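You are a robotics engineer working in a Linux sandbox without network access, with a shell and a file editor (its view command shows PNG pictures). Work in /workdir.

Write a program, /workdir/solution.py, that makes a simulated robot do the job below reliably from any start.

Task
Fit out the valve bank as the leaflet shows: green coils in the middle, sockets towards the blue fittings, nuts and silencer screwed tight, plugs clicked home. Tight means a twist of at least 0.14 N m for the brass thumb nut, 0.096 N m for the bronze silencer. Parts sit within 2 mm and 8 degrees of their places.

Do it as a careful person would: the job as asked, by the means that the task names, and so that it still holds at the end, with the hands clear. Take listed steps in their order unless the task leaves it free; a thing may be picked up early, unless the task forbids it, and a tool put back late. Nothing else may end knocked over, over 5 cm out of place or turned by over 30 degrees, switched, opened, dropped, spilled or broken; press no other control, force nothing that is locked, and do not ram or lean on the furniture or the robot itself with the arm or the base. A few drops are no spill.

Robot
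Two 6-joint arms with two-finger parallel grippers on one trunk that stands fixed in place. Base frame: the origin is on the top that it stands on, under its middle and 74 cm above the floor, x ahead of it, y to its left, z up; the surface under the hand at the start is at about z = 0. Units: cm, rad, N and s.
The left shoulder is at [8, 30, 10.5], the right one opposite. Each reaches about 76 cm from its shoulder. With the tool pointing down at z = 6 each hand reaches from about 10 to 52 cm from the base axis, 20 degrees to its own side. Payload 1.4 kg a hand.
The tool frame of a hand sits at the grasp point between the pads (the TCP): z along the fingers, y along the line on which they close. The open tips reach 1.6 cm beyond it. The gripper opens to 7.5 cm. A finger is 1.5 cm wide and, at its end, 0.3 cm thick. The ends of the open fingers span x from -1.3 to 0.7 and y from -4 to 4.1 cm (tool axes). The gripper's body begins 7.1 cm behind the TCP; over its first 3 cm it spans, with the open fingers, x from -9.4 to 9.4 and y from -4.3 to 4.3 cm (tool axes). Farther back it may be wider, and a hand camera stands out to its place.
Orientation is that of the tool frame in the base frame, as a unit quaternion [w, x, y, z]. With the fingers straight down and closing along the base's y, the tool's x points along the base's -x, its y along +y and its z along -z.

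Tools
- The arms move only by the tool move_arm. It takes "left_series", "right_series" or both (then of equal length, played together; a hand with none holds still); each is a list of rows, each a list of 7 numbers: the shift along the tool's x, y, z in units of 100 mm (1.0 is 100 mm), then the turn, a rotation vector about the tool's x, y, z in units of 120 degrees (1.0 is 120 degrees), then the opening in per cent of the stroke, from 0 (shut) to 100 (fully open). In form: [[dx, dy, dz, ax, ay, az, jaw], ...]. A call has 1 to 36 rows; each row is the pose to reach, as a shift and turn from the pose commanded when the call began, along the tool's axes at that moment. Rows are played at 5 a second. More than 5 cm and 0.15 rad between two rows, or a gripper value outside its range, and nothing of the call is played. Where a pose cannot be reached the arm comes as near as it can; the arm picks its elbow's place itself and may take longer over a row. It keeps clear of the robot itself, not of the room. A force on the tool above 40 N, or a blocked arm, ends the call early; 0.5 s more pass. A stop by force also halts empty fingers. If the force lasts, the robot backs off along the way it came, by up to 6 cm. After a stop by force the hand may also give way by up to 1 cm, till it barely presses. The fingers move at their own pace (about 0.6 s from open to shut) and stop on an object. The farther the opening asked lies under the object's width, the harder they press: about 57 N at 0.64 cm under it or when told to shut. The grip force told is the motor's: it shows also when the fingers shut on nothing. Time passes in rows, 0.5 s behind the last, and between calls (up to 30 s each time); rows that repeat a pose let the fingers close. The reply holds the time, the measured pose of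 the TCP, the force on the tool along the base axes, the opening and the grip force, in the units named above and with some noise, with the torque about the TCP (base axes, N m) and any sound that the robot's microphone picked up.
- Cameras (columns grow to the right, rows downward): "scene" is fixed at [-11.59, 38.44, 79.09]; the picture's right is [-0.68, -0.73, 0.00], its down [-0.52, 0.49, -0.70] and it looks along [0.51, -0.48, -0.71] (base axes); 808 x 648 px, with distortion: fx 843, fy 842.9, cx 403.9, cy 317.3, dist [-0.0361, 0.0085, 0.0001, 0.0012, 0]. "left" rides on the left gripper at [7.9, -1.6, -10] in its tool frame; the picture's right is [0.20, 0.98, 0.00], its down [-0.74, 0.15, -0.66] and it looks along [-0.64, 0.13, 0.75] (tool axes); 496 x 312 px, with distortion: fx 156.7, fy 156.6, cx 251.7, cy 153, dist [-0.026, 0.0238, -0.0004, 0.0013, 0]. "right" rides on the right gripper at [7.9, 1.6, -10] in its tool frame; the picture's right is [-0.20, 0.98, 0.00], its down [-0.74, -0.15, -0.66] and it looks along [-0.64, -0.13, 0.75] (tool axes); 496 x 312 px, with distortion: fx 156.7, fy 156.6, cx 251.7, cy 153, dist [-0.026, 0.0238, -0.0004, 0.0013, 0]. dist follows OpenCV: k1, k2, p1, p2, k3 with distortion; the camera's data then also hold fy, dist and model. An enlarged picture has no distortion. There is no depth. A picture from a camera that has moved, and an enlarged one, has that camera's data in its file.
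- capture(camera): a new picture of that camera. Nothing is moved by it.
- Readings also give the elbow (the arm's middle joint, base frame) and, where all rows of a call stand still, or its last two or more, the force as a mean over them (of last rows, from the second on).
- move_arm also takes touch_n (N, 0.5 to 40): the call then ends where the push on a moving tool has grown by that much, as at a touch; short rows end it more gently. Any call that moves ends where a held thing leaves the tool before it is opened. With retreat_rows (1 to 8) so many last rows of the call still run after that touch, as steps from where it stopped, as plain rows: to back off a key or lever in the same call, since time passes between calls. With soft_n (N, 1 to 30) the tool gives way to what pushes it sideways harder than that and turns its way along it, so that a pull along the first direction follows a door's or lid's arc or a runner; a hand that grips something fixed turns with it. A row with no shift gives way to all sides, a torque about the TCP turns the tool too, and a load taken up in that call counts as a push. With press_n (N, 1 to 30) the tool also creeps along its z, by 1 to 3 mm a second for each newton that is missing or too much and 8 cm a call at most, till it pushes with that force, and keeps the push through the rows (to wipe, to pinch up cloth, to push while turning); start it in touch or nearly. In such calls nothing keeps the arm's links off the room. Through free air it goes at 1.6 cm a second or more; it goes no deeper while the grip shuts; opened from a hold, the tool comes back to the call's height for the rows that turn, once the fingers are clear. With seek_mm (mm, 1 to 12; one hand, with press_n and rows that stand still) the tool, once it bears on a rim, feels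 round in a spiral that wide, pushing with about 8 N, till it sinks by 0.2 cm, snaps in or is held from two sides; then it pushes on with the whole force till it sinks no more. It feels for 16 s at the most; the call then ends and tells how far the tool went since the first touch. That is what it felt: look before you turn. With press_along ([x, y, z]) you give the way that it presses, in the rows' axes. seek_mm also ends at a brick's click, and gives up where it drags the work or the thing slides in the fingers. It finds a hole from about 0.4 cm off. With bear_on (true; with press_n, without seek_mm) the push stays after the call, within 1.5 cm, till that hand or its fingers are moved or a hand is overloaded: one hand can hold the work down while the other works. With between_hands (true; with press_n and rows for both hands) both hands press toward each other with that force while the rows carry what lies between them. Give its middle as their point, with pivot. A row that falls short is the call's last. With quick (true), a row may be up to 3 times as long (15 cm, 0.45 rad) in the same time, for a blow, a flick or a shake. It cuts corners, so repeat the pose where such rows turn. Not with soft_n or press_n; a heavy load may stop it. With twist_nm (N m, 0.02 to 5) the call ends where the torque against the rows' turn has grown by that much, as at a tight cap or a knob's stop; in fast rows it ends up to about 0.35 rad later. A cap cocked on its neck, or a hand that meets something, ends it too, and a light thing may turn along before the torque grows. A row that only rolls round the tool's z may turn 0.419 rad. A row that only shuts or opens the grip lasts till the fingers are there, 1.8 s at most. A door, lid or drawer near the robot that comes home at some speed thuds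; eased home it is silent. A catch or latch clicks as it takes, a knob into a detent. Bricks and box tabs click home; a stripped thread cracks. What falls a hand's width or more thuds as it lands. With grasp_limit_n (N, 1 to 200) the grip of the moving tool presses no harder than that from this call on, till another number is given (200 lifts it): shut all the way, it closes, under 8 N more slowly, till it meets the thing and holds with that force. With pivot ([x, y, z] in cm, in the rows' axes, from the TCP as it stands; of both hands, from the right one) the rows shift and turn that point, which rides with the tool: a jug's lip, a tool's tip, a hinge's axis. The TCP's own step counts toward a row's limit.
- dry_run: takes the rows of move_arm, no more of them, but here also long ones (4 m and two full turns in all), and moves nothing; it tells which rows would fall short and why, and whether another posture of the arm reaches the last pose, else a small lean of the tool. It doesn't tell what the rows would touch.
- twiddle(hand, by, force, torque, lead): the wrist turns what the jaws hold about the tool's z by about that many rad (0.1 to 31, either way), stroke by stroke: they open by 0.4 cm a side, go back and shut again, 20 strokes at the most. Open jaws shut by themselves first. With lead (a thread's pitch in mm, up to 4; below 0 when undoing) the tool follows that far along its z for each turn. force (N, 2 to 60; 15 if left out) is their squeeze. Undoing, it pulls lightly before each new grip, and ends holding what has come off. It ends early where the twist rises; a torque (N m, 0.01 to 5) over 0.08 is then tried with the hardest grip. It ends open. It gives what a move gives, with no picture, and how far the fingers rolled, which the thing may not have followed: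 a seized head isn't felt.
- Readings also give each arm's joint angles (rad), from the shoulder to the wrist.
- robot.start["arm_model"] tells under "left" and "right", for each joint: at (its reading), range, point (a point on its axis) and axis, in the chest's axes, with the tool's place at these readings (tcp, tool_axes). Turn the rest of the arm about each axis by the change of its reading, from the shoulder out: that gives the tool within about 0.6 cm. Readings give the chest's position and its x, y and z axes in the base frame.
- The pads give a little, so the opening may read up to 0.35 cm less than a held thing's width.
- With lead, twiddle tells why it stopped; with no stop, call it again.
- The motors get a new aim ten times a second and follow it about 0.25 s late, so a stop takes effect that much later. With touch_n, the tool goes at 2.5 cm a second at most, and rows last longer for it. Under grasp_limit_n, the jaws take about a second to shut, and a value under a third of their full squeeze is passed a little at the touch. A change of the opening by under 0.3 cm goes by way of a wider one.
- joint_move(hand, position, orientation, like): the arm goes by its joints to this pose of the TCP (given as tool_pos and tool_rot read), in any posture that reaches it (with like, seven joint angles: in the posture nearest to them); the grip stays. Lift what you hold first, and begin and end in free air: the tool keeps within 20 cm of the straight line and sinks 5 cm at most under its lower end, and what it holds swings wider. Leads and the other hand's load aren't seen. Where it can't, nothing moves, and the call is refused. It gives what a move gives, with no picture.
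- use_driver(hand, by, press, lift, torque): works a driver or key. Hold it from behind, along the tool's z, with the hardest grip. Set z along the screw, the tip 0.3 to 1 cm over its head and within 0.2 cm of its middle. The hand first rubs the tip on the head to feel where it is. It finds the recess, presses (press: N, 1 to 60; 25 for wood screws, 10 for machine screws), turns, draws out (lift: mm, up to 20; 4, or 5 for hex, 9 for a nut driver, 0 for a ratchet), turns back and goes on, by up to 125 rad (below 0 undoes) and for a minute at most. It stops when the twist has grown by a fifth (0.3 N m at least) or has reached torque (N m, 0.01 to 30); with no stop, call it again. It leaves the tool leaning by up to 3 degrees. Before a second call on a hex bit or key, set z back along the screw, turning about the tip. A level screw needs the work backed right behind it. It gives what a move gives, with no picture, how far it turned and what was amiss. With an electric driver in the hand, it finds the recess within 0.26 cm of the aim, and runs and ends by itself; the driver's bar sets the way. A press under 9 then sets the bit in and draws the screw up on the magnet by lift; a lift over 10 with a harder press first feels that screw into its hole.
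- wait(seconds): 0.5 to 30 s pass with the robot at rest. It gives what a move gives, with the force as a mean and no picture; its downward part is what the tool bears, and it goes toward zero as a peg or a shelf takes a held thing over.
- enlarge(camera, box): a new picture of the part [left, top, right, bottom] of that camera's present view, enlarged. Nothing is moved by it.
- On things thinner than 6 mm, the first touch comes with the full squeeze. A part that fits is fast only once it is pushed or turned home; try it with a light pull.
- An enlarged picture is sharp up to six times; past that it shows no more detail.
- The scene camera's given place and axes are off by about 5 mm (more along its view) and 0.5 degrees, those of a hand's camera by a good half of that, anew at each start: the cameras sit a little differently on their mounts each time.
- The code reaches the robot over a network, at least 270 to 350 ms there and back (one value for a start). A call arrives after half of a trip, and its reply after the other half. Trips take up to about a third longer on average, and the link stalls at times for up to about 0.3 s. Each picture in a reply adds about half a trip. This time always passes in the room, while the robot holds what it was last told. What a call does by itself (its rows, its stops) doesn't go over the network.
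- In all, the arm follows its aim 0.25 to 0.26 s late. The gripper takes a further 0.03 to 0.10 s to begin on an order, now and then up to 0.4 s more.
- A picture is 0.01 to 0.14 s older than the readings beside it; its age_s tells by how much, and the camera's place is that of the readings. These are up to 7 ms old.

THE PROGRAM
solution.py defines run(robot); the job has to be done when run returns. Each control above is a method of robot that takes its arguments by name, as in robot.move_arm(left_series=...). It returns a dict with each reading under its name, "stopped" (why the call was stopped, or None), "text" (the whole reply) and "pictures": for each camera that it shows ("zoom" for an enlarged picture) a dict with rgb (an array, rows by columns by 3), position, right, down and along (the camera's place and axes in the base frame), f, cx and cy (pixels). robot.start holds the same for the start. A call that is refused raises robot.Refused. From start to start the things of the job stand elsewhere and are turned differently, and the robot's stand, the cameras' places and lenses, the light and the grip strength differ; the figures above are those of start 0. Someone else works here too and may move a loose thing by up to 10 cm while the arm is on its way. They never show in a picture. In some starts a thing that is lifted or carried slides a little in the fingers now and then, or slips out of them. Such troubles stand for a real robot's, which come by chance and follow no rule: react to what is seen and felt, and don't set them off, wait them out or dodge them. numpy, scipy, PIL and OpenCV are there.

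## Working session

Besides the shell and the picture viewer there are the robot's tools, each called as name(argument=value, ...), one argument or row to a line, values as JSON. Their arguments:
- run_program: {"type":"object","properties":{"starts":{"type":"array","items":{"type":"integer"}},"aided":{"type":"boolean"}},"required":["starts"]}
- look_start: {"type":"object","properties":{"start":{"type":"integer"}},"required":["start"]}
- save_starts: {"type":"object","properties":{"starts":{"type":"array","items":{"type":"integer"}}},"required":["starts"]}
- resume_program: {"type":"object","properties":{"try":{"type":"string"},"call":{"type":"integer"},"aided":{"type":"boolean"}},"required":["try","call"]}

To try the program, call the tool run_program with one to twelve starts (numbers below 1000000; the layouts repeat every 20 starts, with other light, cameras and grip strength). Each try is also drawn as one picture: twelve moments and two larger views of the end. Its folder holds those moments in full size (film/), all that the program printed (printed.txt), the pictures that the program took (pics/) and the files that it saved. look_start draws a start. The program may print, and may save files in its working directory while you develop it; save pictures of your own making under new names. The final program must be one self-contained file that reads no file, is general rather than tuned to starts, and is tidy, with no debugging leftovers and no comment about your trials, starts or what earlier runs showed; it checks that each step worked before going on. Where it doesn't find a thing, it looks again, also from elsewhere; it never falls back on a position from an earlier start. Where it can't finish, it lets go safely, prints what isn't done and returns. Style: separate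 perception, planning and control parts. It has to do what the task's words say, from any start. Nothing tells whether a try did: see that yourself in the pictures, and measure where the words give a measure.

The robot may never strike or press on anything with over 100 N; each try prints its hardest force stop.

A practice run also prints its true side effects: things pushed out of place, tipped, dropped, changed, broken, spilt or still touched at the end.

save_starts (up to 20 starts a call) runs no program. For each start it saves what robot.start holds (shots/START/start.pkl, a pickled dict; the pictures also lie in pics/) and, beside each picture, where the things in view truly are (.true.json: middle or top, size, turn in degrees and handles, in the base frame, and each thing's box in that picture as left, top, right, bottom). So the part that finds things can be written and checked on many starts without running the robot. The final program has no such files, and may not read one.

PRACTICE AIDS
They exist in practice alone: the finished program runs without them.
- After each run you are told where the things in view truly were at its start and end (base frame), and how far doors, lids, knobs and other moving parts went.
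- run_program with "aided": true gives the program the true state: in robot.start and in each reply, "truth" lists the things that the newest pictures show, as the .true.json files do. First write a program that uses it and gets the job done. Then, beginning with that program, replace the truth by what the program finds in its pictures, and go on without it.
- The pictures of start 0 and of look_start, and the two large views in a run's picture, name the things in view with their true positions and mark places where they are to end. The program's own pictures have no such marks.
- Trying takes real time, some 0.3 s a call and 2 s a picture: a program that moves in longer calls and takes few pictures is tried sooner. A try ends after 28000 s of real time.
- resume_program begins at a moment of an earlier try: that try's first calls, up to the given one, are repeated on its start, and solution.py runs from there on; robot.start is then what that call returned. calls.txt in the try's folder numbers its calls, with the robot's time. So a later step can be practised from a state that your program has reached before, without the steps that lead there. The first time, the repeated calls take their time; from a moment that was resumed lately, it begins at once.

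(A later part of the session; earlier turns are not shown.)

```bash
cd /workdir/dev; cat p0_geom.py p1_shape.py p1b_things.py p1c_arm.py
```

```text
"""Fits out the valve bank: four coils, four thumb nuts, four plugs and the silencer, in the leaflet's order.

The parts of this file: geometry and the models of the things and the arms; perception, which finds poses by fitting
these models to pictures; planning, which chooses grasps and paths; control, which moves one arm; and the job, which
joins them step by step. Lengths are in cm, angles in rad, and a pose is a 4 x 4 matrix.
"""
import contextlib
import functools
import itertools

import cv2
import numpy as np
from scipy.spatial import ConvexHull
from scipy.spatial.transform import Rotation

cv2.setNumThreads(1)

# ======================================================================================================================
# Geometry
# ======================================================================================================================

DEG = np.pi / 180
X, Y, Z = np.eye(3)


def turn(vector):
    """The rotation matrix of a rotation vector."""
    return cv2.Rodrigues(np.asarray(vector, float))[0]


def turn_vector(rotation):
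    return Rotation.from_matrix(rotation).as_rotvec()


def pose(rotation=np.eye(3), place=(0, 0, 0)):
    result = np.eye(4)
    result[:3, :3], result[:3, 3] = rotation, place
    return result


def shift(x=0.0, y=0.0, z=0.0):
    return pose(place=(x, y, z))


def spin(vector):
    return pose(turn(vector))


def inverse(frame):
    return pose(frame[:3, :3].T, -frame[:3, :3].T @ frame[:3, 3])


def apply(frame, points):
    return np.asarray(points, float) @ frame[:3, :3].T + frame[:3, 3]


def nudge(frame, step):
    """The frame shifted by step[:3] and turned about its own origin by step[3:], both along the outer axes."""
    return pose(turn(step[3:]) @ frame[:3, :3], frame[:3, 3] + step[:3])


def gap(to, start):
    """The step for which nudge(start, step) is `to`."""
    return np.r_[to[:3, 3] - start[:3, 3], turn_vector(to[:3, :3] @ start[:3, :3].T)]


def norm(vector):
    return float(np.linalg.norm(vector))


def unit(vectors):
    return vectors / np.maximum(np.linalg.norm(vectors, axis=-1, keepdims=True), 1e-9)


def angle_between(a, b):
    return float(np.arccos(np.clip(unit(a) @ unit(b), -1, 1)))


def swing(a, b):
    """The smallest rotation that takes direction a to direction b."""
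    axis = np.cross(a, b)
    if norm(axis) < 1e-6:
        axis = np.cross(a, X if abs(a[0]) < 0.9 else Y)
    return turn(unit(axis) * angle_between(a, b))


def heading(direction):
    return float(np.arctan2(direction[1], direction[0]))


def wrap(angle, period=2 * np.pi):
    return (angle + period / 2) % period - period / 2


def plus_minus(limit, step):
    return np.arange(-int(limit / step), int(limit / step) + 1) * step


def spread(places, turns, axes=np.eye(3)):
    """The information matrix of a pose with these standard deviations (cm, degrees) along the given axes."""
    basis = np.kron(np.eye(2), axes)
    return basis @ np.diag(np.r_[np.ones(3) * places, np.ones(3) * turns * DEG] ** -2.0) @ basis.T


def axis_spins(axis, angles):
    """Poses that are turned about one of the coordinate axes (0, 1 or 2), one for each angle."""
    result = np.zeros(np.shape(angles) + (4, 4))
    a, b = (axis + 1) % 3, (axis + 2) % 3
    result[..., axis, axis] = result[..., 3, 3] = 1
    result[..., a, a] = result[..., b, b] = np.cos(angles)
    result[..., b, a], result[..., a, b] = np.sin(angles), -np.sin(angles)
    return result


def carry(frames, points):
    """The points as placed by each of the frames: an array of frames by points by 3."""
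    return np.swapaxes(frames[..., :3, :3] @ points.T + frames[..., :3, 3:], -1, -2)


# ======================================================================================================================
# Models of the things
# ======================================================================================================================


class Shape:
    """A rigid thing: convex solids that fill and hide, and the lines on it that a camera sees."""

    def __init__(self, spacing):
        self.spacing = spacing
        self.solids = []    # (corners, planes, colour)
        self.marks = []     # flat patches of another colour: (outline, normal, colour)
        self.limbs = []     # samples of turned surfaces: centre, axis, radius, slope
        self.points, self.tangents = [], []

    def solid(self, corners, colour=None):
        corners = np.asarray(corners, float)
        planes = np.unique(ConvexHull(corners).equations.round(5), axis=0)
        self.solids.append((corners, planes, colour))

    def line(self, start, end, spacing=None):
        start, end = np.asarray(start, float), np.asarray(end, float)
        count = max(2, round(norm(end - start) / (spacing or self.spacing)))
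        for fraction in (np.arange(count) + 1.0) / (count + 1):
            self.points.append(start + fraction * (end - start))
            self.tangents.append(unit(end - start))

    def loop(self, corners, spacing=None):
        for start, end in zip(corners, np.roll(corners, -1, axis=0)):
            self.line(start, end, spacing)

    def circle(self, radius, height, frame=np.eye(4)):
        outline = ring(radius, height, int(np.clip(round(2 * np.pi * radius / self.spacing), 12, 40)))
        self.points.extend(apply(frame, outline))
        self.tangents.extend(unit(np.cross(Z, outline)) @ frame[:3, :3].T)

    def prism(self, lower, upper, colour=None, lines="lower upper sides", spacing=None):
        self.solid(np.vstack([lower, upper]), colour)
        if "lower" in lines:
            self.loop(lower, spacing)
        if "upper" in lines:
            self.loop(upper, spacing)
        if "sides" in lines:
            for start, end in zip(lower, upper):
                self.line(start, end, spacing)

    def turned(self, profile, colour=None, circles=(), frame=np.eye(4)):
        """A convex body of revolution about the frame's z, from its (radius, height) profile."""
        self.solid(apply(frame, np.vstack([ring(radius, height, 14) for radius, height in profile])), colour)
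        for index in circles:
            self.circle(*profile[index], frame)
        for (r0, h0), (r1, h1) in zip(profile, profile[1:]):
            count = int((h1 - h0) / min(self.spacing, 0.2))
            for fraction in (np.arange(count) + 1.0) / (count + 1):
                centre = apply(frame, Z * (h0 + fraction * (h1 - h0)))
                self.limbs.append(np.r_[centre, frame[:3, 2], r0 + fraction * (r1 - r0), (r1 - r0) / (h1 - h0)])

    def mark(self, outline, normal, colour, lines=True):
        self.marks.append((np.asarray(outline, float), np.asarray(normal, float), colour))
        if lines:
            self.loop(outline)

    def spot(self, radius, height, normal, colour):
        self.mark(ring(radius, height, 10), normal, colour, lines=False)
        self.circle(radius, height)

    def finish(self):
        self.points, self.tangents = np.reshape(self.points, (-1, 3)), np.reshape(self.tangents, (-1, 3))
        self.limbs = np.reshape(self.limbs, (-1, 8))
        self.corners = np.vstack([corners for corners, _, _ in self.solids])
        self.planes = np.vstack([planes for _, planes, _ in self.solids])
        self.firsts = np.cumsum([0] + [len(planes) for _, planes, _ in self.solids[:-1]])
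        self.middle = (self.corners.min(axis=0) + self.corners.max(axis=0)) / 2
        self.radius = np.linalg.norm(self.corners - self.middle, axis=1).max()
        return self

    def outline(self, eye):
        """All line samples, with those where the turned surfaces curve away from an eye at this place."""
        centre, axis, radius, slope = self.limbs[:, :3], self.limbs[:, 3:6], self.limbs[:, 6:7], self.limbs[:, 7:]
        along = np.sum((eye - centre) * axis, axis=1, keepdims=True)
        across = eye - centre - along * axis
        cosine = np.clip((radius + slope * along) / np.linalg.norm(across, axis=1, keepdims=True), -1, 1)
        points, tangents = [self.points], [self.tangents]
        for side in (-1, 1):
            out = cosine * unit(across) + side * np.sqrt(1 - cosine ** 2) * np.cross(axis, unit(across))
            points.append(centre + radius * out * (np.abs(cosine) < 1))
            tangents.append(unit(axis + slope * out))
        return np.vstack(points), np.vstack(tangents)

    def hides(self, eye, points, margin=-0.025):
        """Which points lie, for this eye, in or behind the solids grown by the margin."""
        room = (margin - self.planes[:, 3] - self.planes[:, :3] @ eye).astype(np.float32)
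        rate = (points - eye).astype(np.float32) @ self.planes[:, :3].T.astype(np.float32)
        reach = room / np.where(np.abs(rate) < 1e-6, np.float32(1e-6), rate)
        enters = np.maximum.reduceat(np.where(rate <= -1e-6, reach, np.float32(0)), self.firsts, axis=1)
        leaves = np.minimum.reduceat(np.where(rate > -1e-6, reach, np.float32(1)), self.firsts, axis=1)
        return (np.maximum(enters, 0) < np.minimum(leaves, 1)).any(axis=1)

    def patches(self, eye):
        """The convex patches that an eye at this place sees, with their colours, the farthest first."""
        solids = sorted(self.solids, key=lambda solid: -norm(solid[0].mean(axis=0) - eye))
        marks = [(outline, colour) for outline, normal, colour in self.marks if (eye - outline[0]) @ normal > 0]
        return [(corners, colour) for corners, _, colour in solids] + marks

    def distance(self, points):
        """How far points are from the solids, at the least; negative inside."""
        heights = points @ self.planes[:, :3].T + self.planes[:, 3]
        return np.maximum.reduceat(heights, self.firsts, axis=1).min(axis=1)


def ring(radius, height, count):
    angles = np.arange(count) * 2 * np.pi / count
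    return np.c_[radius * np.cos(angles), radius * np.sin(angles), np.full(count, float(height))]


def rectangle(x0, x1, y0, y1, z):
    return np.array([[x0, y0, z], [x1, y0, z], [x1, y1, z], [x0, y1, z]], float)


def square(half, z, x=0.0, y=0.0):
    return rectangle(x - half, x + half, y - half, y + half, z)


MAT, BOARD, PALE, BLACK, GREEN, ORANGE, BRASS, BRONZE, GREY = range(9)

# The site frame lies on the table under the manifold's middle, with x away from the blue fittings.
BOARD_TOP, BLOCK_TOP = 1.5, 3.99
BOARD_EDGES = (-7.5, 18.4, -27.4, 27.4)
STEM_PITCH, STEM_HEIGHT = 5.2, 4.04
STEMS = [shift(1.725, index * STEM_PITCH, BLOCK_TOP) for index in (2, 1, 0, -1)]
PORT = shift(1.70, -10.59, BLOCK_TOP)
RING = shift(12.03, -20.0, BOARD_TOP)
COIL_HEIGHT = 2.98
SOCKET = shift(-3.21, 0, 0.68)
SOCKET_RIM = 1.44


def board_shape():
    """The board with the manifold and the empty holders."""
    shape = Shape(0.25)
    shape.prism(rectangle(*BOARD_EDGES, 0), rectangle(*BOARD_EDGES, BOARD_TOP), BOARD, "upper", 1.0)
    shape.loop(rectangle(-6.99, -5.58, -4.51, 4.51, BOARD_TOP), 0.4)
    frame, block = (-4.61, 4.61, -13.86, 13.86), (-3.75, 3.75, -12.98, 12.98)
    shape.prism(rectangle(*frame, BOARD_TOP), rectangle(*frame, 2.64), PALE, "upper", 0.8)
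    shape.prism(rectangle(*block, BOARD_TOP), rectangle(*block, BLOCK_TOP), PALE, "upper", 0.52)
    shape.loop(rectangle(-2.58, -1.37, -12.43, -8.41, BLOCK_TOP))
    shape.circle(0.507, 0, PORT)
    for stem in STEMS:
        shape.turned([(0.496, 0), (0.496, 2.85)], PALE, [0], stem)
        shape.turned([(0.388, 3.0), (0.388, 3.92), (0.287, STEM_HEIGHT)], BRASS, [2], stem)
        for y in stem[1, 3] + np.array([-1.73, 1.73]):
            foot, ridge = rectangle(-2.09, -0.87, y - 0.18, y + 0.18, BLOCK_TOP), rectangle(-2.09, -0.87, y, y, 4.35)
            shape.prism(foot, ridge, PALE, "")
            for start, end in (foot[:2], foot[2:], foot[::3], (foot[1], ridge[1]), (foot[2], ridge[2])):
                shape.line(start, end)
        fitting = shift(-3.75, stem[1, 3], 3.36) @ spin(-Y * 90 * DEG)
        shape.turned([(0.55, 0), (0.55, 0.96)], PALE, [], fitting)
        shape.turned([(0.5, 0.96), (0.5, 1.35)], PALE, [0, 1], fitting)
        shape.circle(0.31, 1.35, fitting)
    for x, y in itertools.product((-3.0, 3.5), (-19.0, -25.0)):
        shape.prism(square(1.19, BOARD_TOP, x, y), square(1.19, 2.3, x, y), PALE, "upper", 0.4)
        shape.loop(square(0.79, 2.3, x, y), 0.4)
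    shape.turned([(1.1, 0), (1.1, 0.8)], PALE, [1], RING)
    shape.circle(0.535, 0.8, RING)
    for x, y in itertools.product((1.0, 12.5), (18.5, 25.0)):
        shape.turned([(0.38, 0), (0.38, 0.4)], PALE, [1], shift(x, y, BOARD_TOP))
    for y in (-9.0, -3.0, 3.0, 9.0):
        shape.turned([(0.28, 0), (0.28, 0.4)], PALE, [1], shift(12.0, y, BOARD_TOP))
    return shape.finish()


def stems_shape():
    shape = Shape(1.0)
    for stem in STEMS:
        shape.turned([(0.5, 2.7), (0.5, STEM_HEIGHT + 0.1)], BRASS, [], stem)
    return shape.finish()


def coil_shape(colour):
    """A coil, from the foot of its bore, with its socket towards -x."""
    shape = Shape(0.2)
    x, floor = SOCKET[0, 3], 0.5
    shape.prism(rectangle(-1.7, 1.67, -1.48, 1.48, 0), rectangle(-1.7, 1.67, -1.48, 1.48, COIL_HEIGHT), colour)
    foot, brim = rectangle(-4.7, -1.7, -1.48, 1.48, 0), rectangle(-4.7, -1.7, -1.48, 1.48, 1.34)
    rim, pocket = square(1.43, SOCKET_RIM, x), square(0.77, 1.2, x)
    for ends in ([0, 1], [1, 2], [2, 3], [3, 0]):
        shape.solid(np.vstack([level[ends] for level in (foot, brim, rim, pocket, square(0.77, 0, x))]), colour)
    shape.solid(np.vstack([square(0.77, 0, x), square(0.77, floor, x)]), colour)
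    for level in (foot, brim, rim, pocket):
        shape.loop(level)
    for corner in (0, 3):
        shape.line(foot[corner], brim[corner])
    shape.spot(0.945, COIL_HEIGHT, Z, GREY)
    shape.spot(0.546, COIL_HEIGHT, Z, BLACK)
    shape.spot(0.546, 0, -Z, BLACK)
    for side in (-1, 1):
        shape.mark(rectangle(-1.19, 1.19, 1.0, 2.05, side * 1.48)[:, [0, 2, 1]], side * Y, GREY)
    return shape.finish()


def plug_shape():
    shape = Shape(0.16)
    shape.prism(square(1.01, 0.8), square(1.01, 3.3), ORANGE)
    shape.prism(square(0.735, 0.23), square(0.735, 0.8), BLACK, "lower sides")
    shape.prism(square(0.52, 0), square(0.735, 0.23), BLACK, "lower")
    shape.turned([(0.28, 3.3), (0.28, 3.4)], PALE, [1])
    return shape.finish()


def nut_shape():
    shape = Shape(0.16)
    shape.turned([(1.03, 0), (1.08, 0.06), (1.08, 1.15), (0.99, 1.23), (0.76, 1.38)], BRASS, [0, 1, 3, 4])
    shape.circle(0.42, 0)
    return shape.finish()


def silencer_shape():
    shape = Shape(0.16)
    shape.turned([(0.37, 0), (0.48, 0.12), (0.48, 0.8)], BRASS, [0])
    shape.prism(ring(1.04, 0.78, 6), ring(1.04, 1.62, 6), BRASS)
    shape.turned([(0.8, 1.62), (0.8, 3.42), (0.67, 3.6)], BRONZE, [0, 2])
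    return shape.finish()


def leaflet_shape():
    """The leaflet, from the middle of its foot; it leans towards +x."""
    shape = Shape(0.8)
    foot = np.array([[0, -21.0, 0], [0, 21.0, 0]])
    face = np.vstack([foot, foot[::-1] + 29.7 * turn(Y * 27 * DEG) @ Z])
    shape.solid(np.vstack([face, face + 0.2 * X]), PALE)
    shape.loop(face)
    return shape.finish()


def finger_sections(width, side):
    """Three cross sections of a finger in the tool frame, from its tip up."""
    sections = []
    for z, thickness in ((1.587, 0.279), (-1.28, 0.644), (-6.26, 2.41)):
        share = (1.587 - z) / 7.85
        inside = width / 2 + 0.17 * share
        front, back = 0.693 + 0.34 * share, -0.604 - 5.9 * share
        sections.append(rectangle(front, back, side * inside, side * (inside + thickness), z))
    return sections


@functools.lru_cache(maxsize=None)
def gripper_shape(width):
    """The fingers at this opening and the body behind them, in the tool frame."""
    shape = Shape(0.2)
    for side in (-1, 1):
        tip, middle, top = finger_sections(width, side)
        shape.prism(tip, middle, BLACK, "sides", 0.25)
        shape.prism(middle, top, BLACK, "sides", 0.3)
        shape.loop(tip, 0.11)
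        shape.line(top[0], top[3], 0.3)
    shape.prism(rectangle(-9.4, 1.2, -5.2, 5.2, -6.3), rectangle(-9.4, 1.2, -5.2, 5.2, -10), BLACK, "")
    shape.prism(rectangle(-9.0, -0.6, -3.6, 3.6, -10), rectangle(-13.0, -0.6, -3.6, 3.6, -20), BLACK, "")
    return shape.finish()


def ground(points):
    """The height of the table, the board or the manifold under these points."""
    x, y = points[..., 0], points[..., 1]
    on_board = (x > BOARD_EDGES[0]) & (x < BOARD_EDGES[1]) & (y > BOARD_EDGES[2]) & (y < BOARD_EDGES[3])
    return np.where((np.abs(x) < 3.75) & (np.abs(y) < 12.98), BLOCK_TOP, np.where(on_board, BOARD_TOP, 0.0))


class Kind:
    """A kind of part.

    `rests` are the directions in its own frame that can point up while it lies on a flat surface, the upright one
    first. It looks the same after 1 / `folds` of a turn about its z. Each of its `holds` is the line along which
    the jaws close, its width there, the point to grip, and the ways in which the fingertips may stand to that
    point: how far past it, and how far towards the camera.
    """

    def __init__(self, name, shape, colours, count, folds, rests, holds):
        self.name, self.shape, self.colours, self.count = name, shape, colours, count
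        self.folds, self.rests, self.holds = folds, rests, holds
        self.copies = axis_spins(2, np.arange(folds) * 2 * np.pi / folds)

    def turned_up(self, up, step):
        """The rotations that point this direction of it up, `step` apart round the vertical."""
        period = 2 * np.pi / self.folds if abs(up[2]) > 0.5 else 2 * np.pi
        return [turn(Z * yaw) @ swing(up, Z) for yaw in np.arange(0, period - 1e-3, step)]

    def attitudes(self):
        """Rotations, evenly spread, of which no two look alike."""
        step = (30 if self.folds == 1 else 18) * DEG
        slants = np.arange(step / 2, np.pi, step)
        return [turn(Z * yaw) @ turn(Y * slant) @ turn(Z * twist) for slant in slants
                for yaw in np.linspace(0, 2 * np.pi, round(2 * np.pi * np.sin(slant) / step), endpoint=False)
                for twist in np.arange(0, 2 * np.pi / self.folds - 1e-3, step)]

    def lean(self, frame):
        """By what angle it is off lying flat."""
        if self.folds > 4:
            return min(abs(angle_between(frame[2, :3], Z) - angle_between(up, Z)) for up in self.rests)
        return min(angle_between((frame @ copy)[2, :3], up) for copy in self.copies for up in self.rests)

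    def set_down(self, rotation, place):
        """Its pose when it is lowered to the ground, so turned, with its middle over this place."""
        frame = pose(rotation, np.r_[place[:2], 0] - rotation @ self.shape.middle)
        points = apply(frame, self.shape.corners)
        return shift(z=np.max(ground(points * 0.9 + 0.1 * np.r_[place[:2], 0]) - points[:, 2])) @ frame


COIL_HOLDS = [(Y, 2.96, (-0.2, 0, 1.9), [(0.9, 0)]), (X, 3.37, (0, 0, 2.6), [(0.8, 0), (0.45, 0)]),
              (Z, 2.98, (0.2, 0, 1.49), [(0.9, 0)])]
BLACK_COIL = Kind("black coil", coil_shape(BLACK), [BLACK], 2, 1, [Z, Y, -Y, -Z, -X], COIL_HOLDS)
GREEN_COIL = Kind("green coil", coil_shape(GREEN), [GREEN], 2, 1, [Z, Y, -Y, -Z, -X], COIL_HOLDS)
PLUG = Kind("plug", plug_shape(), [ORANGE], 4, 4, [Z, X, -Z],
            [(Y, 2.05, (0, 0, 2.4), [(1.0, 0.35), (0.65, 0), (0.35, 0)])])
NUT = Kind("nut", nut_shape(), [BRASS], 4, 24, [Z, X, -Z], [(Y, 2.17, (0, 0, 0.75), [(0.5, 0), (0.3, 0), (0.1, 0)])])
SILENCER = Kind("silencer", silencer_shape(), [BRASS, BRONZE], 1, 24, [Z, unit(Y - 0.07 * Z), -Z],
                [(Y, 1.62, (0, 0, 2.75), [(0.85, 0), (0.5, 0), (0.15, 0)])])
KINDS = [BLACK_COIL, GREEN_COIL, PLUG, NUT, SILENCER]
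BOARD_SHAPE, STEMS_SHAPE, LEAFLET_SHAPE = board_shape(), stems_shape(), leaflet_shape()


# ======================================================================================================================
# Model of an arm
# ======================================================================================================================

WRIST_POINTS = np.array([(x, y, z) for x in (-9.5, -5, 4) for y in (-3.3, 3.3) for z in (-3.3, 3.3)])
CAMERA_POINTS = np.array([(x - 0.2 * y, y, z) for x, z in ((4, -8), (7.8, -8.8), (10.5, -9.2), (10.5, -12.5))
                          for y in (-0.6, 1.6, 3.8)])      # of the right hand; the left one's are mirrored


class Linkage:
    """An arm as its readings have it: a swivel, three pitch joints, a side tilt and a roll."""

    AXES = (2, 1, 1, 1, 0, 2)

    def __init__(self, start, side):
        model, used = start["arm_model"][side], [0, 1, 3, 4, 5, 6]
        chest = pose(np.array(start["chest axes"]).T, start["chest position"])
        points, axes = apply(chest, model["point"])[used], np.array(model["axis"])[used] @ chest[:3, :3].T
        tool = chest @ pose(Rotation.from_matrix(np.array(model["tool_axes"]).T).as_matrix(), model["tcp"])
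        wrist = points[5] + axes[5] * ((points[4] - points[5]) @ axes[5])
        self.foot = np.r_[points[0, :2], points[1, 2]]
        self.lengths = np.linalg.norm(np.diff([self.foot, *points[1:4], wrist], axis=0), axis=1)
        self.tip = -apply(inverse(tool), wrist)
        self.links = [shift(self.lengths[0]), *(shift(z=one) for one in self.lengths[1:]), shift(), shift(*self.tip)]
        here = self.solve(tool)
        signs = np.sign([axis @ frame[:3, own] for axis, frame, own in zip(axes, self.frames(here), self.AXES)])
        travel = np.array(model["range"])[used] - np.array(model["at"])[used, None]
        self.low, self.high = np.sort(here[:, None] + signs[:, None] * travel).T

    def frames(self, joints):
        """The frame behind each joint, and then the tool's."""
        frame, result = shift(*self.foot), []
        for index, (axis, link) in enumerate(zip(self.AXES, self.links)):
            result.append(frame @ axis_spins(axis, joints[..., index]))
            frame = result[-1] @ link
        return result + [frame]

    def tool(self, joints):
        return self.frames(joints)[-1]

    def solve(self, tools):
        """The joint angles for tool poses. Out of reach, the elbow comes out straight or folded, beyond its range."""
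        offset, upper, fore, hand = self.lengths
        wrist = tools[..., :3, 3] - tools[..., :3, :3] @ self.tip - self.foot
        swivel = np.arctan2(wrist[..., 1], wrist[..., 0])
        axes = axis_spins(2, -swivel) @ tools
        pitch = np.arctan2(axes[..., 0, 2], axes[..., 2, 2]) % (2 * np.pi)
        out = np.hypot(wrist[..., 0], wrist[..., 1]) - offset - hand * np.sin(pitch)
        up = wrist[..., 2] - hand * np.cos(pitch)
        elbow = np.arccos(np.clip((out ** 2 + up ** 2 - upper ** 2 - fore ** 2) / (2 * upper * fore), -1, 1))
        shoulder = np.arctan2(out, up) - np.arctan2(fore * np.sin(elbow), upper + fore * np.cos(elbow))
        return np.stack([swivel, shoulder, elbow, pitch - shoulder - elbow, -np.arcsin(np.clip(axes[..., 1, 2], -1, 1)),
                         np.arctan2(axes[..., 1, 0], axes[..., 1, 1])], axis=-1)

    def room(self, joints):
        """How far the joint that is nearest to an end of its range is from it."""
        return np.minimum(joints - self.low, self.high - joints).min(axis=-1)

    def hand(self, tools, joints, points):
        """These points of the tool, and those of its camera and its wrist, at each of the tool poses."""
        wrists = tools @ shift(*-self.tip) @ axis_spins(2, -joints[:, 5])
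        points = np.vstack([points, CAMERA_POINTS * (1, -np.sign(self.foot[1]), 1)])
        return np.concatenate([carry(tools, points), carry(wrists, WRIST_POINTS)], axis=1)

    def clearance(self, joints, points):
        """How far the hand stays from the robot's own feet, upper arms and trunk."""
        _, shoulder, *_, tools = self.frames(joints)
        points = self.hand(tools, joints, points)
        x, y, z = np.moveaxis(points, -1, 0)
        ahead, aside = np.abs(x - self.foot[0]), np.abs(np.abs(y) - abs(self.foot[1]))
        feet = np.maximum(np.maximum(ahead - 3.8, aside - 10.8), z - 6.3)
        columns = np.hypot(np.hypot(ahead, aside), np.maximum(z - 10, 0) * (y * self.foot[1] > 0)) - 6
        out, across, up = np.moveaxis((points - shoulder[:, None, :3, 3]) @ shoulder[:, :3, :3], -1, 0)
        upper_arm = np.hypot(np.hypot(out + 0.11 * up, across), np.minimum(up, 0)) - 4.7
        return np.min([feet, columns, upper_arm, np.hypot(x - 1.5, y) - 4.5], axis=(0, 2))
```

```bash
cd /workdir/dev; cat p2_fit.py p3_recognise.py p4_arm.py
```

```text
# ======================================================================================================================
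# Perception: pictures and edges
# ======================================================================================================================


class Picture:
    """An undistorted picture. Its camera frame has x to the right, y down and z along the view."""

    def __init__(self, rgb, focal, centre):
        self.rgb, self.focal, self.centre = np.asarray(rgb), focal, np.array(centre, float)
        self.size = np.array(self.rgb.shape[1::-1])
        self.smooth = cv2.GaussianBlur(self.rgb.astype(np.float32), (0, 0), 0.7)

    def window(self, place, half, count=64):
        """A small square picture of what lies within `half` cm round a place in the camera frame."""
        middle = self.project(place)
        scale = count * place[2] ** 2 / (2 * half * self.focal * norm(place))
        corner = (count - 1) / 2 - scale * middle
        blurred = cv2.GaussianBlur(self.rgb, (0, 0), max(0.3 / scale, 0.3))
        rgb = cv2.warpAffine(blurred, np.c_[np.eye(2) * scale, corner], (count, count), borderMode=cv2.BORDER_REPLICATE)
        return Picture(rgb, self.focal * scale, self.centre * scale + corner)

    def project(self, points):
        return self.focal * points[..., :2] / np.maximum(points[..., 2:], 0.3) + self.centre

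    def rays(self, pixels):
        return np.concatenate([(pixels - self.centre) / self.focal, np.ones_like(pixels[..., :1])], axis=-1)

    def canvas(self, value=0):
        return np.full(self.rgb.shape[:2], value, np.uint8)

    def shows(self, pixels, border=2):
        return ((pixels > border) & (pixels < self.size - 1 - border)).all(axis=-1)

    def paint(self, canvas, shape, frame, value=None):
        """Draws a shape at this pose in the camera frame, in its colours or all in one value."""
        for corners, colour in shape.patches(inverse(frame)[:3, 3]):
            pixels = self.project(cut_at_lens(apply(frame, corners)))
            if len(pixels) > 2:
                hull = cv2.convexHull(np.round(pixels * 8).astype(np.int32))
                cv2.fillConvexPoly(canvas, hull, colour if value is None else value, shift=3)
        return canvas

    def edge_profiles(self, pixels, normals, reach):
        """The contrast across lines through the pixels, for offsets from -reach to reach along the normals."""
        offsets = np.arange(-reach - 1, reach + 2)[None, :, None]
        colours = 0
        for sideways in (-1.3, 0, 1.3):
            grid = (pixels + sideways * normals[:, ::-1] * (1, -1))[:, None] + offsets * normals[:, None]
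            colours = colours + cv2.remap(self.smooth, grid.astype(np.float32), None, cv2.INTER_LINEAR,
                                          borderMode=cv2.BORDER_REPLICATE) / 3
        change = colours[:, 2:] - colours[:, :-2]
        change -= 0.55 * change.mean(axis=2, keepdims=True)
        level = colours.mean(axis=(1, 2))[:, None]
        return np.linalg.norm(change, axis=2) / (2.0 + 0.035 * level)


def told_camera(data):
    """The pose of a picture's camera in the base frame, as the robot tells it."""
    axes = Rotation.from_matrix(np.array([data["right"], data["down"], data["along"]]).T).as_matrix()
    return pose(axes, data["position"])


def read_picture(reply):
    data = reply["pictures"]["zoom"]
    return Picture(data["rgb"], data["f"], (data["cx"], data["cy"])), told_camera(data)


def cut_at_lens(corners):
    """Points whose hull is the part of a convex solid that lies in front of the camera."""
    ahead = corners[:, 2] > 0.5
    if ahead.all():
        return corners
    front, back = corners[ahead][:, None], corners[~ahead][None]
    cuts = back + (front - back) * ((0.5 - back[..., 2:]) / (front[..., 2:] - back[..., 2:]))
    return np.vstack([corners[ahead], cuts.reshape(-1, 3)])


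def hidden(points, hiders):
    """Which points in the camera frame lie behind one of the hiders, each a shape, its pose and a margin."""
    result = np.zeros(len(points), bool)
    for shape, frame, margin in hiders:
        near = np.linalg.norm(np.cross(unit(points), apply(frame, shape.middle)), axis=1) < shape.radius + 2 * margin
        if near.any():
            into = inverse(frame)
            result[near] |= shape.hides(into[:3, 3], apply(into, points[near]), margin)
    return result


def seen_lines(shape, frame, hiders=()):
    """The line samples of a shape at this pose in the camera frame that nothing hides, in the shape's own frame."""
    eye = inverse(frame)[:3, 3]
    points, tangents = shape.outline(eye)
    places = apply(frame, points)
    seen = (places[:, 2] > 2) & ~shape.hides(eye, points) & ~hidden(places, hiders)
    return points[seen], tangents[seen]


def image_lines(picture, frame, points, tangents):
    """Where line samples fall in a picture: pixels, normals, and which of them it shows well enough."""
    pixels = picture.project(apply(frame, points))
    along = picture.project(apply(frame, points + 0.01 * tangents)) - pixels
    size = picture.focal * 0.01 / np.maximum(apply(frame, points)[:, 2], 0.3)
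    usable = picture.shows(pixels) & (np.linalg.norm(along, axis=1) > 0.3 * size)
    return pixels, unit(along)[:, ::-1] * (1, -1), usable


def find_edges(picture, pixels, normals, sigma):
    """For each line sample the offset to the likeliest edge, and how far that edge can be trusted (0 to 1)."""
    reach = int(2.2 * sigma + 2)
    contrast = picture.edge_profiles(pixels, normals, reach)
    middle = contrast[:, 1:-1]
    peaks = (middle >= contrast[:, :-2]) & (middle > contrast[:, 2:])
    offsets = np.arange(1 - reach, reach)
    merit = peaks * middle / (middle + 2.5) * np.exp(-0.5 * (offsets / (sigma + 0.5)) ** 2)
    rows, best = np.arange(len(pixels)), merit.argmax(axis=1)
    before, peak, after = (contrast[rows, best + step] for step in range(3))
    fine = np.clip(0.5 * (before - after) / np.minimum(before - 2 * peak + after, -1e-6), -0.5, 0.5)
    return offsets[best] + fine, peaks[rows, best] * np.clip((peak - 0.35) / 0.9, 0, 1)


class Fit:
    """A pose found from edges, with the share of the lines that have an edge under them and its information."""

    def __init__(self, frame, support=0.0, count=0, information=np.zeros((6, 6))):
        self.frame, self.support, self.count, self.information = frame, support, count, information


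def fit_edges(shape, frame, pictures, prior, information, hiders=(), search=0.3):
    """Refines a pose in the camera frame so that the shape's lines lie on the edges of pictures from one place.

    The pose is drawn towards `prior` by `information`; `search` is how far off the lines may be at first (cm).
    """
    result = Fit(frame)
    for stage, share in enumerate((1, 0.7, 0.5, 0.3, 0.2, 0.1, 0.05, 0)):
        if stage % 3 == 0:
            points, tangents = seen_lines(shape, frame, hiders)
        if len(points) < 8:
            return Fit(frame)
        distance = np.median(apply(frame, points)[:, 2])
        matches = []
        for picture in pictures:
            pixels, normals, usable = image_lines(picture, frame, points, tangents)
            if usable.any():
                sigma = float(np.clip(share * search * picture.focal / distance, 0.9, 16))
                offsets, trust = find_edges(picture, pixels[usable], normals[usable], sigma)
                edges = pixels[usable] + offsets[:, None] * normals[usable]
                matches.append((picture, points[usable], edges, normals[usable], trust, sigma))
        if not matches:
            return Fit(frame)
        for _ in range(3):
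            normal, pull, hits = np.zeros((6, 6)), np.zeros(6), []
            for picture, where, edges, normals, trust, sigma in matches:
                place = apply(frame, where)
                misses = np.sum((edges - picture.project(place)) * normals, axis=1)
                slopes = np.c_[normals, -np.sum(normals * place[:, :2], axis=1) / place[:, 2]]
                slopes *= picture.focal / place[:, 2:]
                slopes = np.c_[slopes, np.cross(place - frame[:3, 3], slopes)]
                weights = trust / (1 + (misses / (0.75 * sigma)) ** 2) ** 2 / (1.0 + sigma) ** 2
                normal += slopes.T @ (slopes * weights[:, None])
                pull += slopes.T @ (weights * misses)
                hits.append(trust * np.exp(-0.5 * (misses / 0.9) ** 2))
            frame = nudge(frame, np.linalg.solve(normal + information, pull + information @ gap(prior, frame)))
        hits = np.concatenate(hits)
        result = Fit(frame, float(hits.mean()), len(hits), normal)
    return result


def search_edges(shape, frame, picture, hiders, turn_range):
    """A few poses near `frame` whose lines lie on many edges, for a camera that may point this far elsewhere."""
    points, tangents = seen_lines(shape, frame, hiders)
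    _, normals, usable = image_lines(picture, frame, points, tangents)
    if usable.sum() < 20:
        return []
    keep = np.flatnonzero(usable)[::1 + usable.sum() // 350]
    place, bins = apply(frame, points[keep]), np.round(np.arctan2(*normals[keep].T[::-1]) / np.pi * 8).astype(int) % 8
    across, down = (cv2.Sobel(picture.smooth, -1, *order) / 4 for order in ((1, 0), (0, 1)))
    level = 2.0 + 0.035 * picture.smooth.mean(axis=2)
    maps = np.array([np.linalg.norm(np.cos(a) * across + np.sin(a) * down, axis=2) / level
                     for a in np.arange(8) * np.pi / 8], np.float32)
    maps = np.clip(maps - 0.5 * np.roll(maps, 4, axis=0) - 0.7, 0, 2)
    maps = np.array([cv2.GaussianBlur(one, (0, 0), 1.0) - cv2.GaussianBlur(one, (0, 0), 6) for one in maps])
    maps[:, [0, -1]], maps[:, :, [0, -1]] = 0, 0
    steps, centre, found = plus_minus(turn_range, 1.6 / picture.focal), np.median(place, axis=0), []
    pans = Rotation.from_rotvec([(a, b, 0) for a in steps for b in steps]).as_matrix().astype(np.float32)
    for roll in plus_minus(0.65 * turn_range, 1.5 * DEG):
        for scale in plus_minus(0.5 * turn_range, 0.03):
            change = pose(turn(unit(centre) * roll), centre * scale)
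            moved = np.swapaxes(pans @ apply(change, place).T.astype(np.float32), 1, 2)
            pixels = np.clip(picture.project(moved) + 0.5, 0, picture.size - 1).astype(int)
            scores = maps[bins, pixels[..., 1], pixels[..., 0]].mean(axis=1)
            found.append((scores.max(), pose(pans[scores.argmax()]) @ change @ frame))
    return [frame for _, frame in sorted(found, key=lambda one: -one[0])[:6]]


# ======================================================================================================================
# Perception: colours and parts
# ======================================================================================================================

# Each material's log red/green, log blue/green and log brightness, measured from the board's, with their spreads.
TINTS = [(MAT, (-0.55, 0.10, -0.50), (0.07, 0.045, 0.35)), (BOARD, (0.02, -0.02, -0.10), (0.045, 0.045, 0.30)),
         (PALE, (-0.07, 0.15, 0.00), (0.04, 0.05, 0.33)), (BLACK, (-0.06, 0.17, -1.60), (0.08, 0.12, 0.42)),
         (GREEN, (-0.72, -0.29, -0.90), (0.17, 0.07, 0.35)), (GREEN, (-1.15, -0.46, -1.80), (0.28, 0.12, 0.50)),
         (ORANGE, (0.51, -0.78, -0.60), (0.06, 0.22, 0.30)), (ORANGE, (0.37, -0.36, -0.25), (0.06, 0.12, 0.25)),
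         (BRASS, (0.15, -0.62, -0.55), (0.05, 0.15, 0.33)), (BRASS, (-0.08, -0.55, -0.90), (0.10, 0.12, 0.30)),
         (BRASS, (0.07, -0.36, -0.05), (0.04, 0.08, 0.20)), (BRONZE, (0.21, -0.36, -0.78), (0.04, 0.06, 0.27)),
         (BRASS, (0.21, -0.85, -2.10), (0.05, 0.22, 0.40)), (ORANGE, (0.60, -1.00, -1.95), (0.07, 0.35, 0.30)),
         (ORANGE, (0.24, -0.05, -0.20), (0.04, 0.08, 0.35)), (BRONZE, (0.29, -0.52, -1.45), (0.04, 0.09, 0.25))]
EDGE_WORTH = 0.3    # a line on an edge counts like a strip of matching colour this wide


def materials(rgb, white):
    """For each material the chance that a pixel shows it, given the board's colour in this camera."""
    red, green, blue = np.moveaxis(np.log((rgb + np.float32(4)) / np.float32(white + 4)), -1, 0)
    features = red - green, blue - green, (red + green + blue) / 3
    odds = np.zeros((GREY + 1,) + red.shape, np.float32)
    for material, centres, spreads in TINTS:
        distance = sum(((feature - centre) / width) ** 2 for feature, centre, width in zip(features, centres, spreads))
        odds[material] += (1 + distance / 5) ** -4 * float(np.prod(spreads) ** -0.5)
    return odds / (odds.sum(axis=0) + 0.02)


class Part:
    """A part with its pose in the site frame, and how well a picture bears that pose out.

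    `score` is how much of the picture it explains, `support` the share of its lines that lie on edges, and `match`
    how well the colours agree, from -1 to 1.
    """

    def __init__(self, kind, frame, score=0.0, support=0.0, match=0.0):
        self.kind, self.frame, self.score, self.support, self.match = kind, frame, score, support, match

    @property
    def sure(self):
        """Whether the picture alone is proof of it."""
        return self.support > max(0.4, 1.05 - self.match)

    @property
    def likely(self):
        """Whether the picture is proof enough where such a part is expected."""
        return self.support > max(0.33, 0.55 - 0.5 * self.match)

    @property
    def middle(self):
        return apply(self.frame, self.kind.shape.middle)


class Closeup:
    """An enlarged picture of a place where a part seems to lie, and the search for that part's pose in it."""

    def __init__(self, picture, camera, white, place, half, hiders):
        self.picture, self.camera, self.into, self.hiders = picture, camera, inverse(camera), hiders
        self.place = place
        self.window = picture.window(apply(self.into, place), half)
        rays = self.window.rays(np.indices(self.window.size).T.reshape(-1, 2).astype(float))
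        self.clear = picture.shows(picture.project(rays), 0) & ~hidden(rays * self.depths(rays)[:, None], hiders)
        self.clear = self.clear.reshape(self.window.size)
        chances = materials(self.window.rgb, white)
        chances[[BRASS, BRONZE]] += 0.5 * chances[[BRONZE, BRASS]]
        chances[GREY] = chances[PALE] + 0.7 * chances[BLACK] + 0.5 * chances[BOARD]
        chances[BLACK] += 0.3 * chances[PALE]
        chances[PALE] += 0.5 * chances[BOARD]
        glare = self.window.rgb.mean(axis=2) > 1.15 * white.mean()
        chances[ORANGE] += 0.45 * chances[BOARD] * glare
        self.gains = (2 * chances - 1) * self.clear
        self.pixel_area = (apply(self.into, place)[2] / self.window.focal) ** 2

    def depths(self, rays):
        """How far along each ray something must be, at the most, to hide the part."""
        sinking = np.maximum(-rays @ self.camera[2, :3], 0.05)
        return np.minimum(apply(self.into, self.place)[2], (self.camera[2, 3] - ground(self.place) - 0.3) / sinking)

    def belief(self, part):
        """How firmly a fit is held to this pose, and how likely such a pose is."""
        if part.kind.lean(part.frame) > 5 * DEG:
            return spread((0.6, 0.6, 0.4), 15, self.into[:3, :3]), 0.9
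        return spread((0.6, 0.6, 0.1), (0.6, 0.6, 15), self.into[:3, :3]), 0.93 if part.frame[2, 2] < -0.5 else 1.0

    def render(self, kind, frame):
        return self.window.paint(self.window.canvas(255), kind.shape, self.into @ frame)

    def lay(self, kind, rotation, point):
        """The pose on the ground, so turned, in which the part's middle is in line with this point."""
        eye, place = self.camera[:3, 3], point
        for _ in range(2):
            height = apply(kind.set_down(rotation, place), kind.shape.middle)[2]
            place = eye + (point - eye) * (height - eye[2]) / (point[2] - eye[2])
        return pose(rotation, place - rotation @ kind.shape.middle)

    def slide(self, kind, rotation, point):
        """The part, so turned, at the place near this point where its colours match best."""
        frame = self.lay(kind, rotation, point)
        image, reach = self.render(kind, frame), 10
        scores = sum(cv2.matchTemplate(np.pad(self.gains[colour], reach), np.float32(image == colour), cv2.TM_CCORR)
                     for colour in np.unique(image)[:-1]) + np.zeros((2 * reach + 1,) * 2)
        middle = apply(self.into @ frame, kind.shape.middle)
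        offset = np.array(np.unravel_index(scores.argmax(), scores.shape))[::-1] - reach
        point = apply(self.camera, middle + np.r_[offset * middle[2] / self.window.focal, 0])
        return Part(kind, self.lay(kind, rotation, point), scores.max() * self.pixel_area)

    def tilt(self, part):
        """The part turned, in any direction, for as long as its colours match better."""
        for step in (20 * DEG, 20 * DEG, 10 * DEG, 10 * DEG):
            trials = [self.slide(part.kind, turn(axis * step) @ part.frame[:3, :3], part.middle)
                      for axis in (X, -X, Y, -Y, Z, -Z)]
            part = max([part] + trials, key=lambda trial: trial.score)
        return part

    def refine(self, part):
        """The part fitted to the picture's edges, and judged by these and by its colours."""
        kind, start, (belief, likelihood) = part.kind, self.into @ part.frame, self.belief(part)
        fit = fit_edges(kind.shape, start, [self.picture], start, belief, self.hiders, 0.2)
        frame = self.camera @ fit.frame
        image = self.render(kind, frame)
        body = image < 255
        gain = np.take_along_axis(self.gains, np.where(body, image, 0)[None], axis=0)[0][body].sum()
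        shown = max((body & self.clear).sum(), 1)
        around = (cv2.dilate(np.uint8(body), np.ones((7, 7))) > 0) & ~body
        spill = np.mean(self.gains[kind.colours[0]][around] > 0) if around.any() else 1
        score = gain * self.pixel_area + EDGE_WORTH * (fit.support - 0.35) * fit.count * kind.shape.spacing
        match = gain / max(shown, 0.7 * body.sum()) - 2 * max(spill - 0.3, 0)
        return Part(kind, frame, score * likelihood, fit.support * min(2 * shown / max(body.sum(), 1), 1), match)

    def best(self, leads):
        return max(map(self.refine, leads), key=lambda part: part.score, default=None)

    def recognise(self, kinds, expected=None):
        """The part of one of these kinds that explains the picture best: lying flat if it can, else turned any way."""
        leads = []
        for kind, up in ((kind, up) for kind in kinds for up in kind.rests):
            trials = ranked(self.slide(kind, rotation, self.place) for rotation in kind.turned_up(up, 15 * DEG))
            leads += distinct(trials, 3)
        leads = [lead for lead in ranked(leads) if lead.score >= 0.6 * max(one.score for one in leads)][:6]
        if not leads:
            return Part(kinds[0], shift(*self.place))
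        tilted = [part for part in ranked(map(self.tilt, leads[:4])) if part.kind.lean(part.frame) > 5 * DEG]
        found = self.best(variants(leads + distinct(tilted, 3)) + ([expected] if expected else []))
        if found.support > 0.66 or found.match < 0.2:
            return found
        trials = ranked(self.slide(found.kind, rotation, found.middle) for rotation in found.kind.attitudes)
        found = ranked([found, self.best(variants(distinct(trials[:120], 20, 20 * DEG)))])[0]
        for _ in range(2):
            turned = [turn(axis * 10 * DEG) @ found.frame[:3, :3] for axis in (X, -X, Y, -Y, Z, -Z)]
            found = ranked([found, self.best(self.slide(found.kind, one, found.middle) for one in turned)])[0]
        return found


def ranked(parts):
    return sorted(parts, key=lambda part: -part.score)


def distinct(parts, count, angle=35 * DEG):
    """The first few of these parts that are not turned much like one before them."""
    kept = []
    for part in parts:
        turns = (part.frame @ part.kind.copies)[:, :3, :3]
        if all(np.sum(turns * other.frame[:3, :3], axis=(1, 2)).max() < 1 + 2 * np.cos(angle) for other in kept):
            kept.append(part)
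    return kept[:count]


def variants(parts):
    """These parts, with each way in which a silencer's hexagon can stand."""
    return [Part(part.kind, part.frame @ spin(Z * yaw * DEG)) for part in parts
            for yaw in ((0, 15, 30, 45) if part.kind is SILENCER else (0,))]


class HeldCloseup(Closeup):
    """A closeup of a part between the jaws. Poses are in the tool frame, where the pads leave it one way to turn."""

    def depths(self, rays):
        return np.full(len(rays), apply(self.into, self.place)[2] - 0.5)

    def lay(self, kind, rotation, point):
        return pose(rotation, point - rotation @ kind.shape.middle)

    def belief(self, part):
        return spread((0.4, 0.3, 0.4), (2, 10, 2), self.into[:3, :3]), 1.0

    def recognise(self, kinds, expected=None):
        kind, rotation = expected.kind, expected.frame[:3, :3]
        found = self.best(variants([expected, self.slide(kind, rotation, expected.middle)]))
        if found.support > 0.62 and found.likely:
            return found
        trials = [self.slide(kind, turn(Y * angle * DEG) @ rotation, expected.middle) for angle in range(0, 360, 12)]
        other = self.best(variants(distinct(ranked(trials), 5, 20 * DEG)))
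        return other if other.score > found.score + 0.2 * abs(found.score) or not found.likely else found


class SeatCloseup(Closeup):
    """A closeup of a part on a stem or in a socket, which leaves it free to stand higher than its seat."""

    def belief(self, part):
        return spread((0.06, 0.06, 0.4), (2, 2, 6), self.into[:3, :3]), 1.0

    def recognise(self, kinds, expected=None):
        raised = [Part(expected.kind, expected.frame @ shift(z=height)) for height in (0, 0.25, 0.5, 0.8)]
        return self.best(variants(raised))


def find_board(picture, camera):
    """The site frame in the base frame, from the board's outline on the mat."""
    cell, half = 0.5, np.array([22.0, 36.0])
    middle = np.array([(BOARD_EDGES[0] + BOARD_EDGES[1]) / 2, 0, 0])

    def plane(xs, ys):
        return np.stack([*np.meshgrid(xs, ys, indexing="ij"), np.full((len(xs), len(ys)), BOARD_TOP)], axis=-1)

    points = plane(np.arange(-5, 75, cell), np.arange(-65, 65, cell))
    pixels = picture.project(apply(inverse(camera), points))
    red, green, blue = np.moveaxis(cv2.remap(picture.smooth, np.float32(pixels), None, cv2.INTER_LINEAR) + 4, -1, 0)
    mat = (red < 0.75 * green) & (blue < 1.15 * green) & (blue > 0.75 * green)
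    wood = (red > 0.95 * green) & (blue < 0.85 * red) & (green > 80)
    found = []
    for yaw in np.arange(-30, 30.1, 1.5) * DEG:
        local = plane(*(np.arange(-one, one + 0.1, cell) for one in half)) @ turn(Z * yaw) + middle
        outside = np.max(np.abs(local - middle)[..., :2] - (BOARD_EDGES[1] - middle[0], BOARD_EDGES[3]), axis=-1)
        inner, outer = (outside < 0) & (outside > -3), (outside > 0) & (outside < 3)
        scores = cv2.matchTemplate(np.float32(wood) - mat, np.float32(inner) - outer, cv2.TM_CCORR)
        corner = np.unravel_index(scores.argmax(), scores.shape)
        site = pose(turn(Z * yaw), np.r_[points[corner][:2] + half, 0]) @ shift(*-middle)
        found.append((scores.max() / (inner | outer).sum(), site))
    return max(found, key=lambda one: one[0])[1]


# ======================================================================================================================
# Perception: where the hands are, and what lies on the table
# ======================================================================================================================


class Calibration:
    """Where an arm's tool truly is in the site frame, learnt from what its camera sees of the board.

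    The unknowns are, for each joint, its offset, its sag under gravity and its backlash; then the error of the
    arm's foot and that of the tool. What they leave unexplained in the newest sight holds for postures near it.
    """

    DOUBT = np.r_[np.repeat([2.5, 0.8, 0.2], 6) * DEG, 4.0, 4.0, 0.4, np.array([0.5, 0.5, 1.5]) * DEG,
                  np.repeat([0.12, 0.4 * DEG], 3)]
    LEVERS = np.array([40, 40, 30, 10, 8, 4])
    SCATTER = np.linalg.inv(spread(0.05, 0.15))

    def __init__(self, linkage, base):
        self.linkage, self.base = linkage, base
        self.values, self.covariance = np.zeros(30), np.diag(self.DOUBT ** 2)
        self.newest, self.leftover = np.zeros(6), np.zeros(6)

    @property
    def stand(self):
        """The base frame in the site frame."""
        return nudge(self.base, self.values[18:24])

    def bends(self, joints, values):
        frames = self.linkage.frames(joints)
        weight = carry(frames[-1], np.array([[-4.0, 0, -9.0]]))[..., 0, :]
        levers = np.stack([np.cross(frame[..., :3, axis], weight - frame[..., :3, 3])[..., 2]
                           for frame, axis in zip(frames, Linkage.AXES)], axis=-1)
        return values[..., :6] + values[..., 6:12] * levers / self.LEVERS + values[..., 12:18] * np.tanh(levers)

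    def predict(self, joints, values):
        """The tool pose for each set of values."""
        tools = self.linkage.tool(joints + self.bends(joints, values))
        return np.array([nudge(self.base, one[18:24]) @ tool @ nudge(np.eye(4), one[24:])
                         for tool, one in zip(tools, values)])

    def slopes(self, joints):
        tools = self.predict(joints, self.values + 1e-4 * np.vstack([np.zeros(30), np.eye(30)]))
        return tools[0], np.array([gap(tool, tools[0]) for tool in tools[1:]]).T / 1e-4

    def tool(self, joints):
        nearness = np.exp(-np.sum((joints - self.newest) ** 2) / 0.3)
        return nudge(self.predict(joints, self.values[None])[0], nearness * self.leftover)

    def doubt(self, joints):
        """The covariance of the tool's pose."""
        slopes = self.slopes(joints)[1]
        return slopes @ self.covariance @ slopes.T + self.SCATTER

    def learn(self, joints, tool, information):
        """Takes in a measured tool pose."""
        weight = information @ np.linalg.inv(np.eye(6) + self.SCATTER @ information)
        before, trust = self.values, np.linalg.inv(self.covariance)
        for _ in range(3):
            expected, slopes = self.slopes(joints)
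            self.covariance = np.linalg.inv(trust + slopes.T @ weight @ slopes)
            pull = slopes.T @ weight @ gap(tool, expected) + trust @ (before - self.values)
            self.values = self.values + self.covariance @ pull
        self.newest = joints
        self.leftover = self.SCATTER @ weight @ gap(tool, self.predict(joints, self.values[None])[0])

    def rough_joints(self, tools):
        """The joint readings for many true tool poses, good enough for planning."""
        joints = self.linkage.solve(inverse(self.stand) @ tools @ inverse(nudge(np.eye(4), self.values[24:])))
        return joints - self.bends(joints, self.values)

    def rough_tools(self, joints):
        tools = self.linkage.tool(joints + self.bends(joints, self.values))
        return self.stand @ tools @ nudge(np.eye(4), self.values[24:])

    def room(self, joints):
        """How far the joints are from their stops, both as read and as they stand, and the elbow from straight."""
        linkage, true = self.linkage, self.linkage.tool(joints)
        true[..., :3, :3] = self.stand[:3, :3].T @ self.rough_tools(joints)[..., :3, :3]
        return np.min([linkage.room(joints), linkage.room(linkage.solve(true)) + 0.05, joints[..., 2] - 0.3], axis=0)

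    def joints(self, tool):
        aim = tool
        for _ in range(3):
            aim = nudge(aim, gap(tool, self.tool(self.rough_joints(aim))))
        return self.rough_joints(aim)
```

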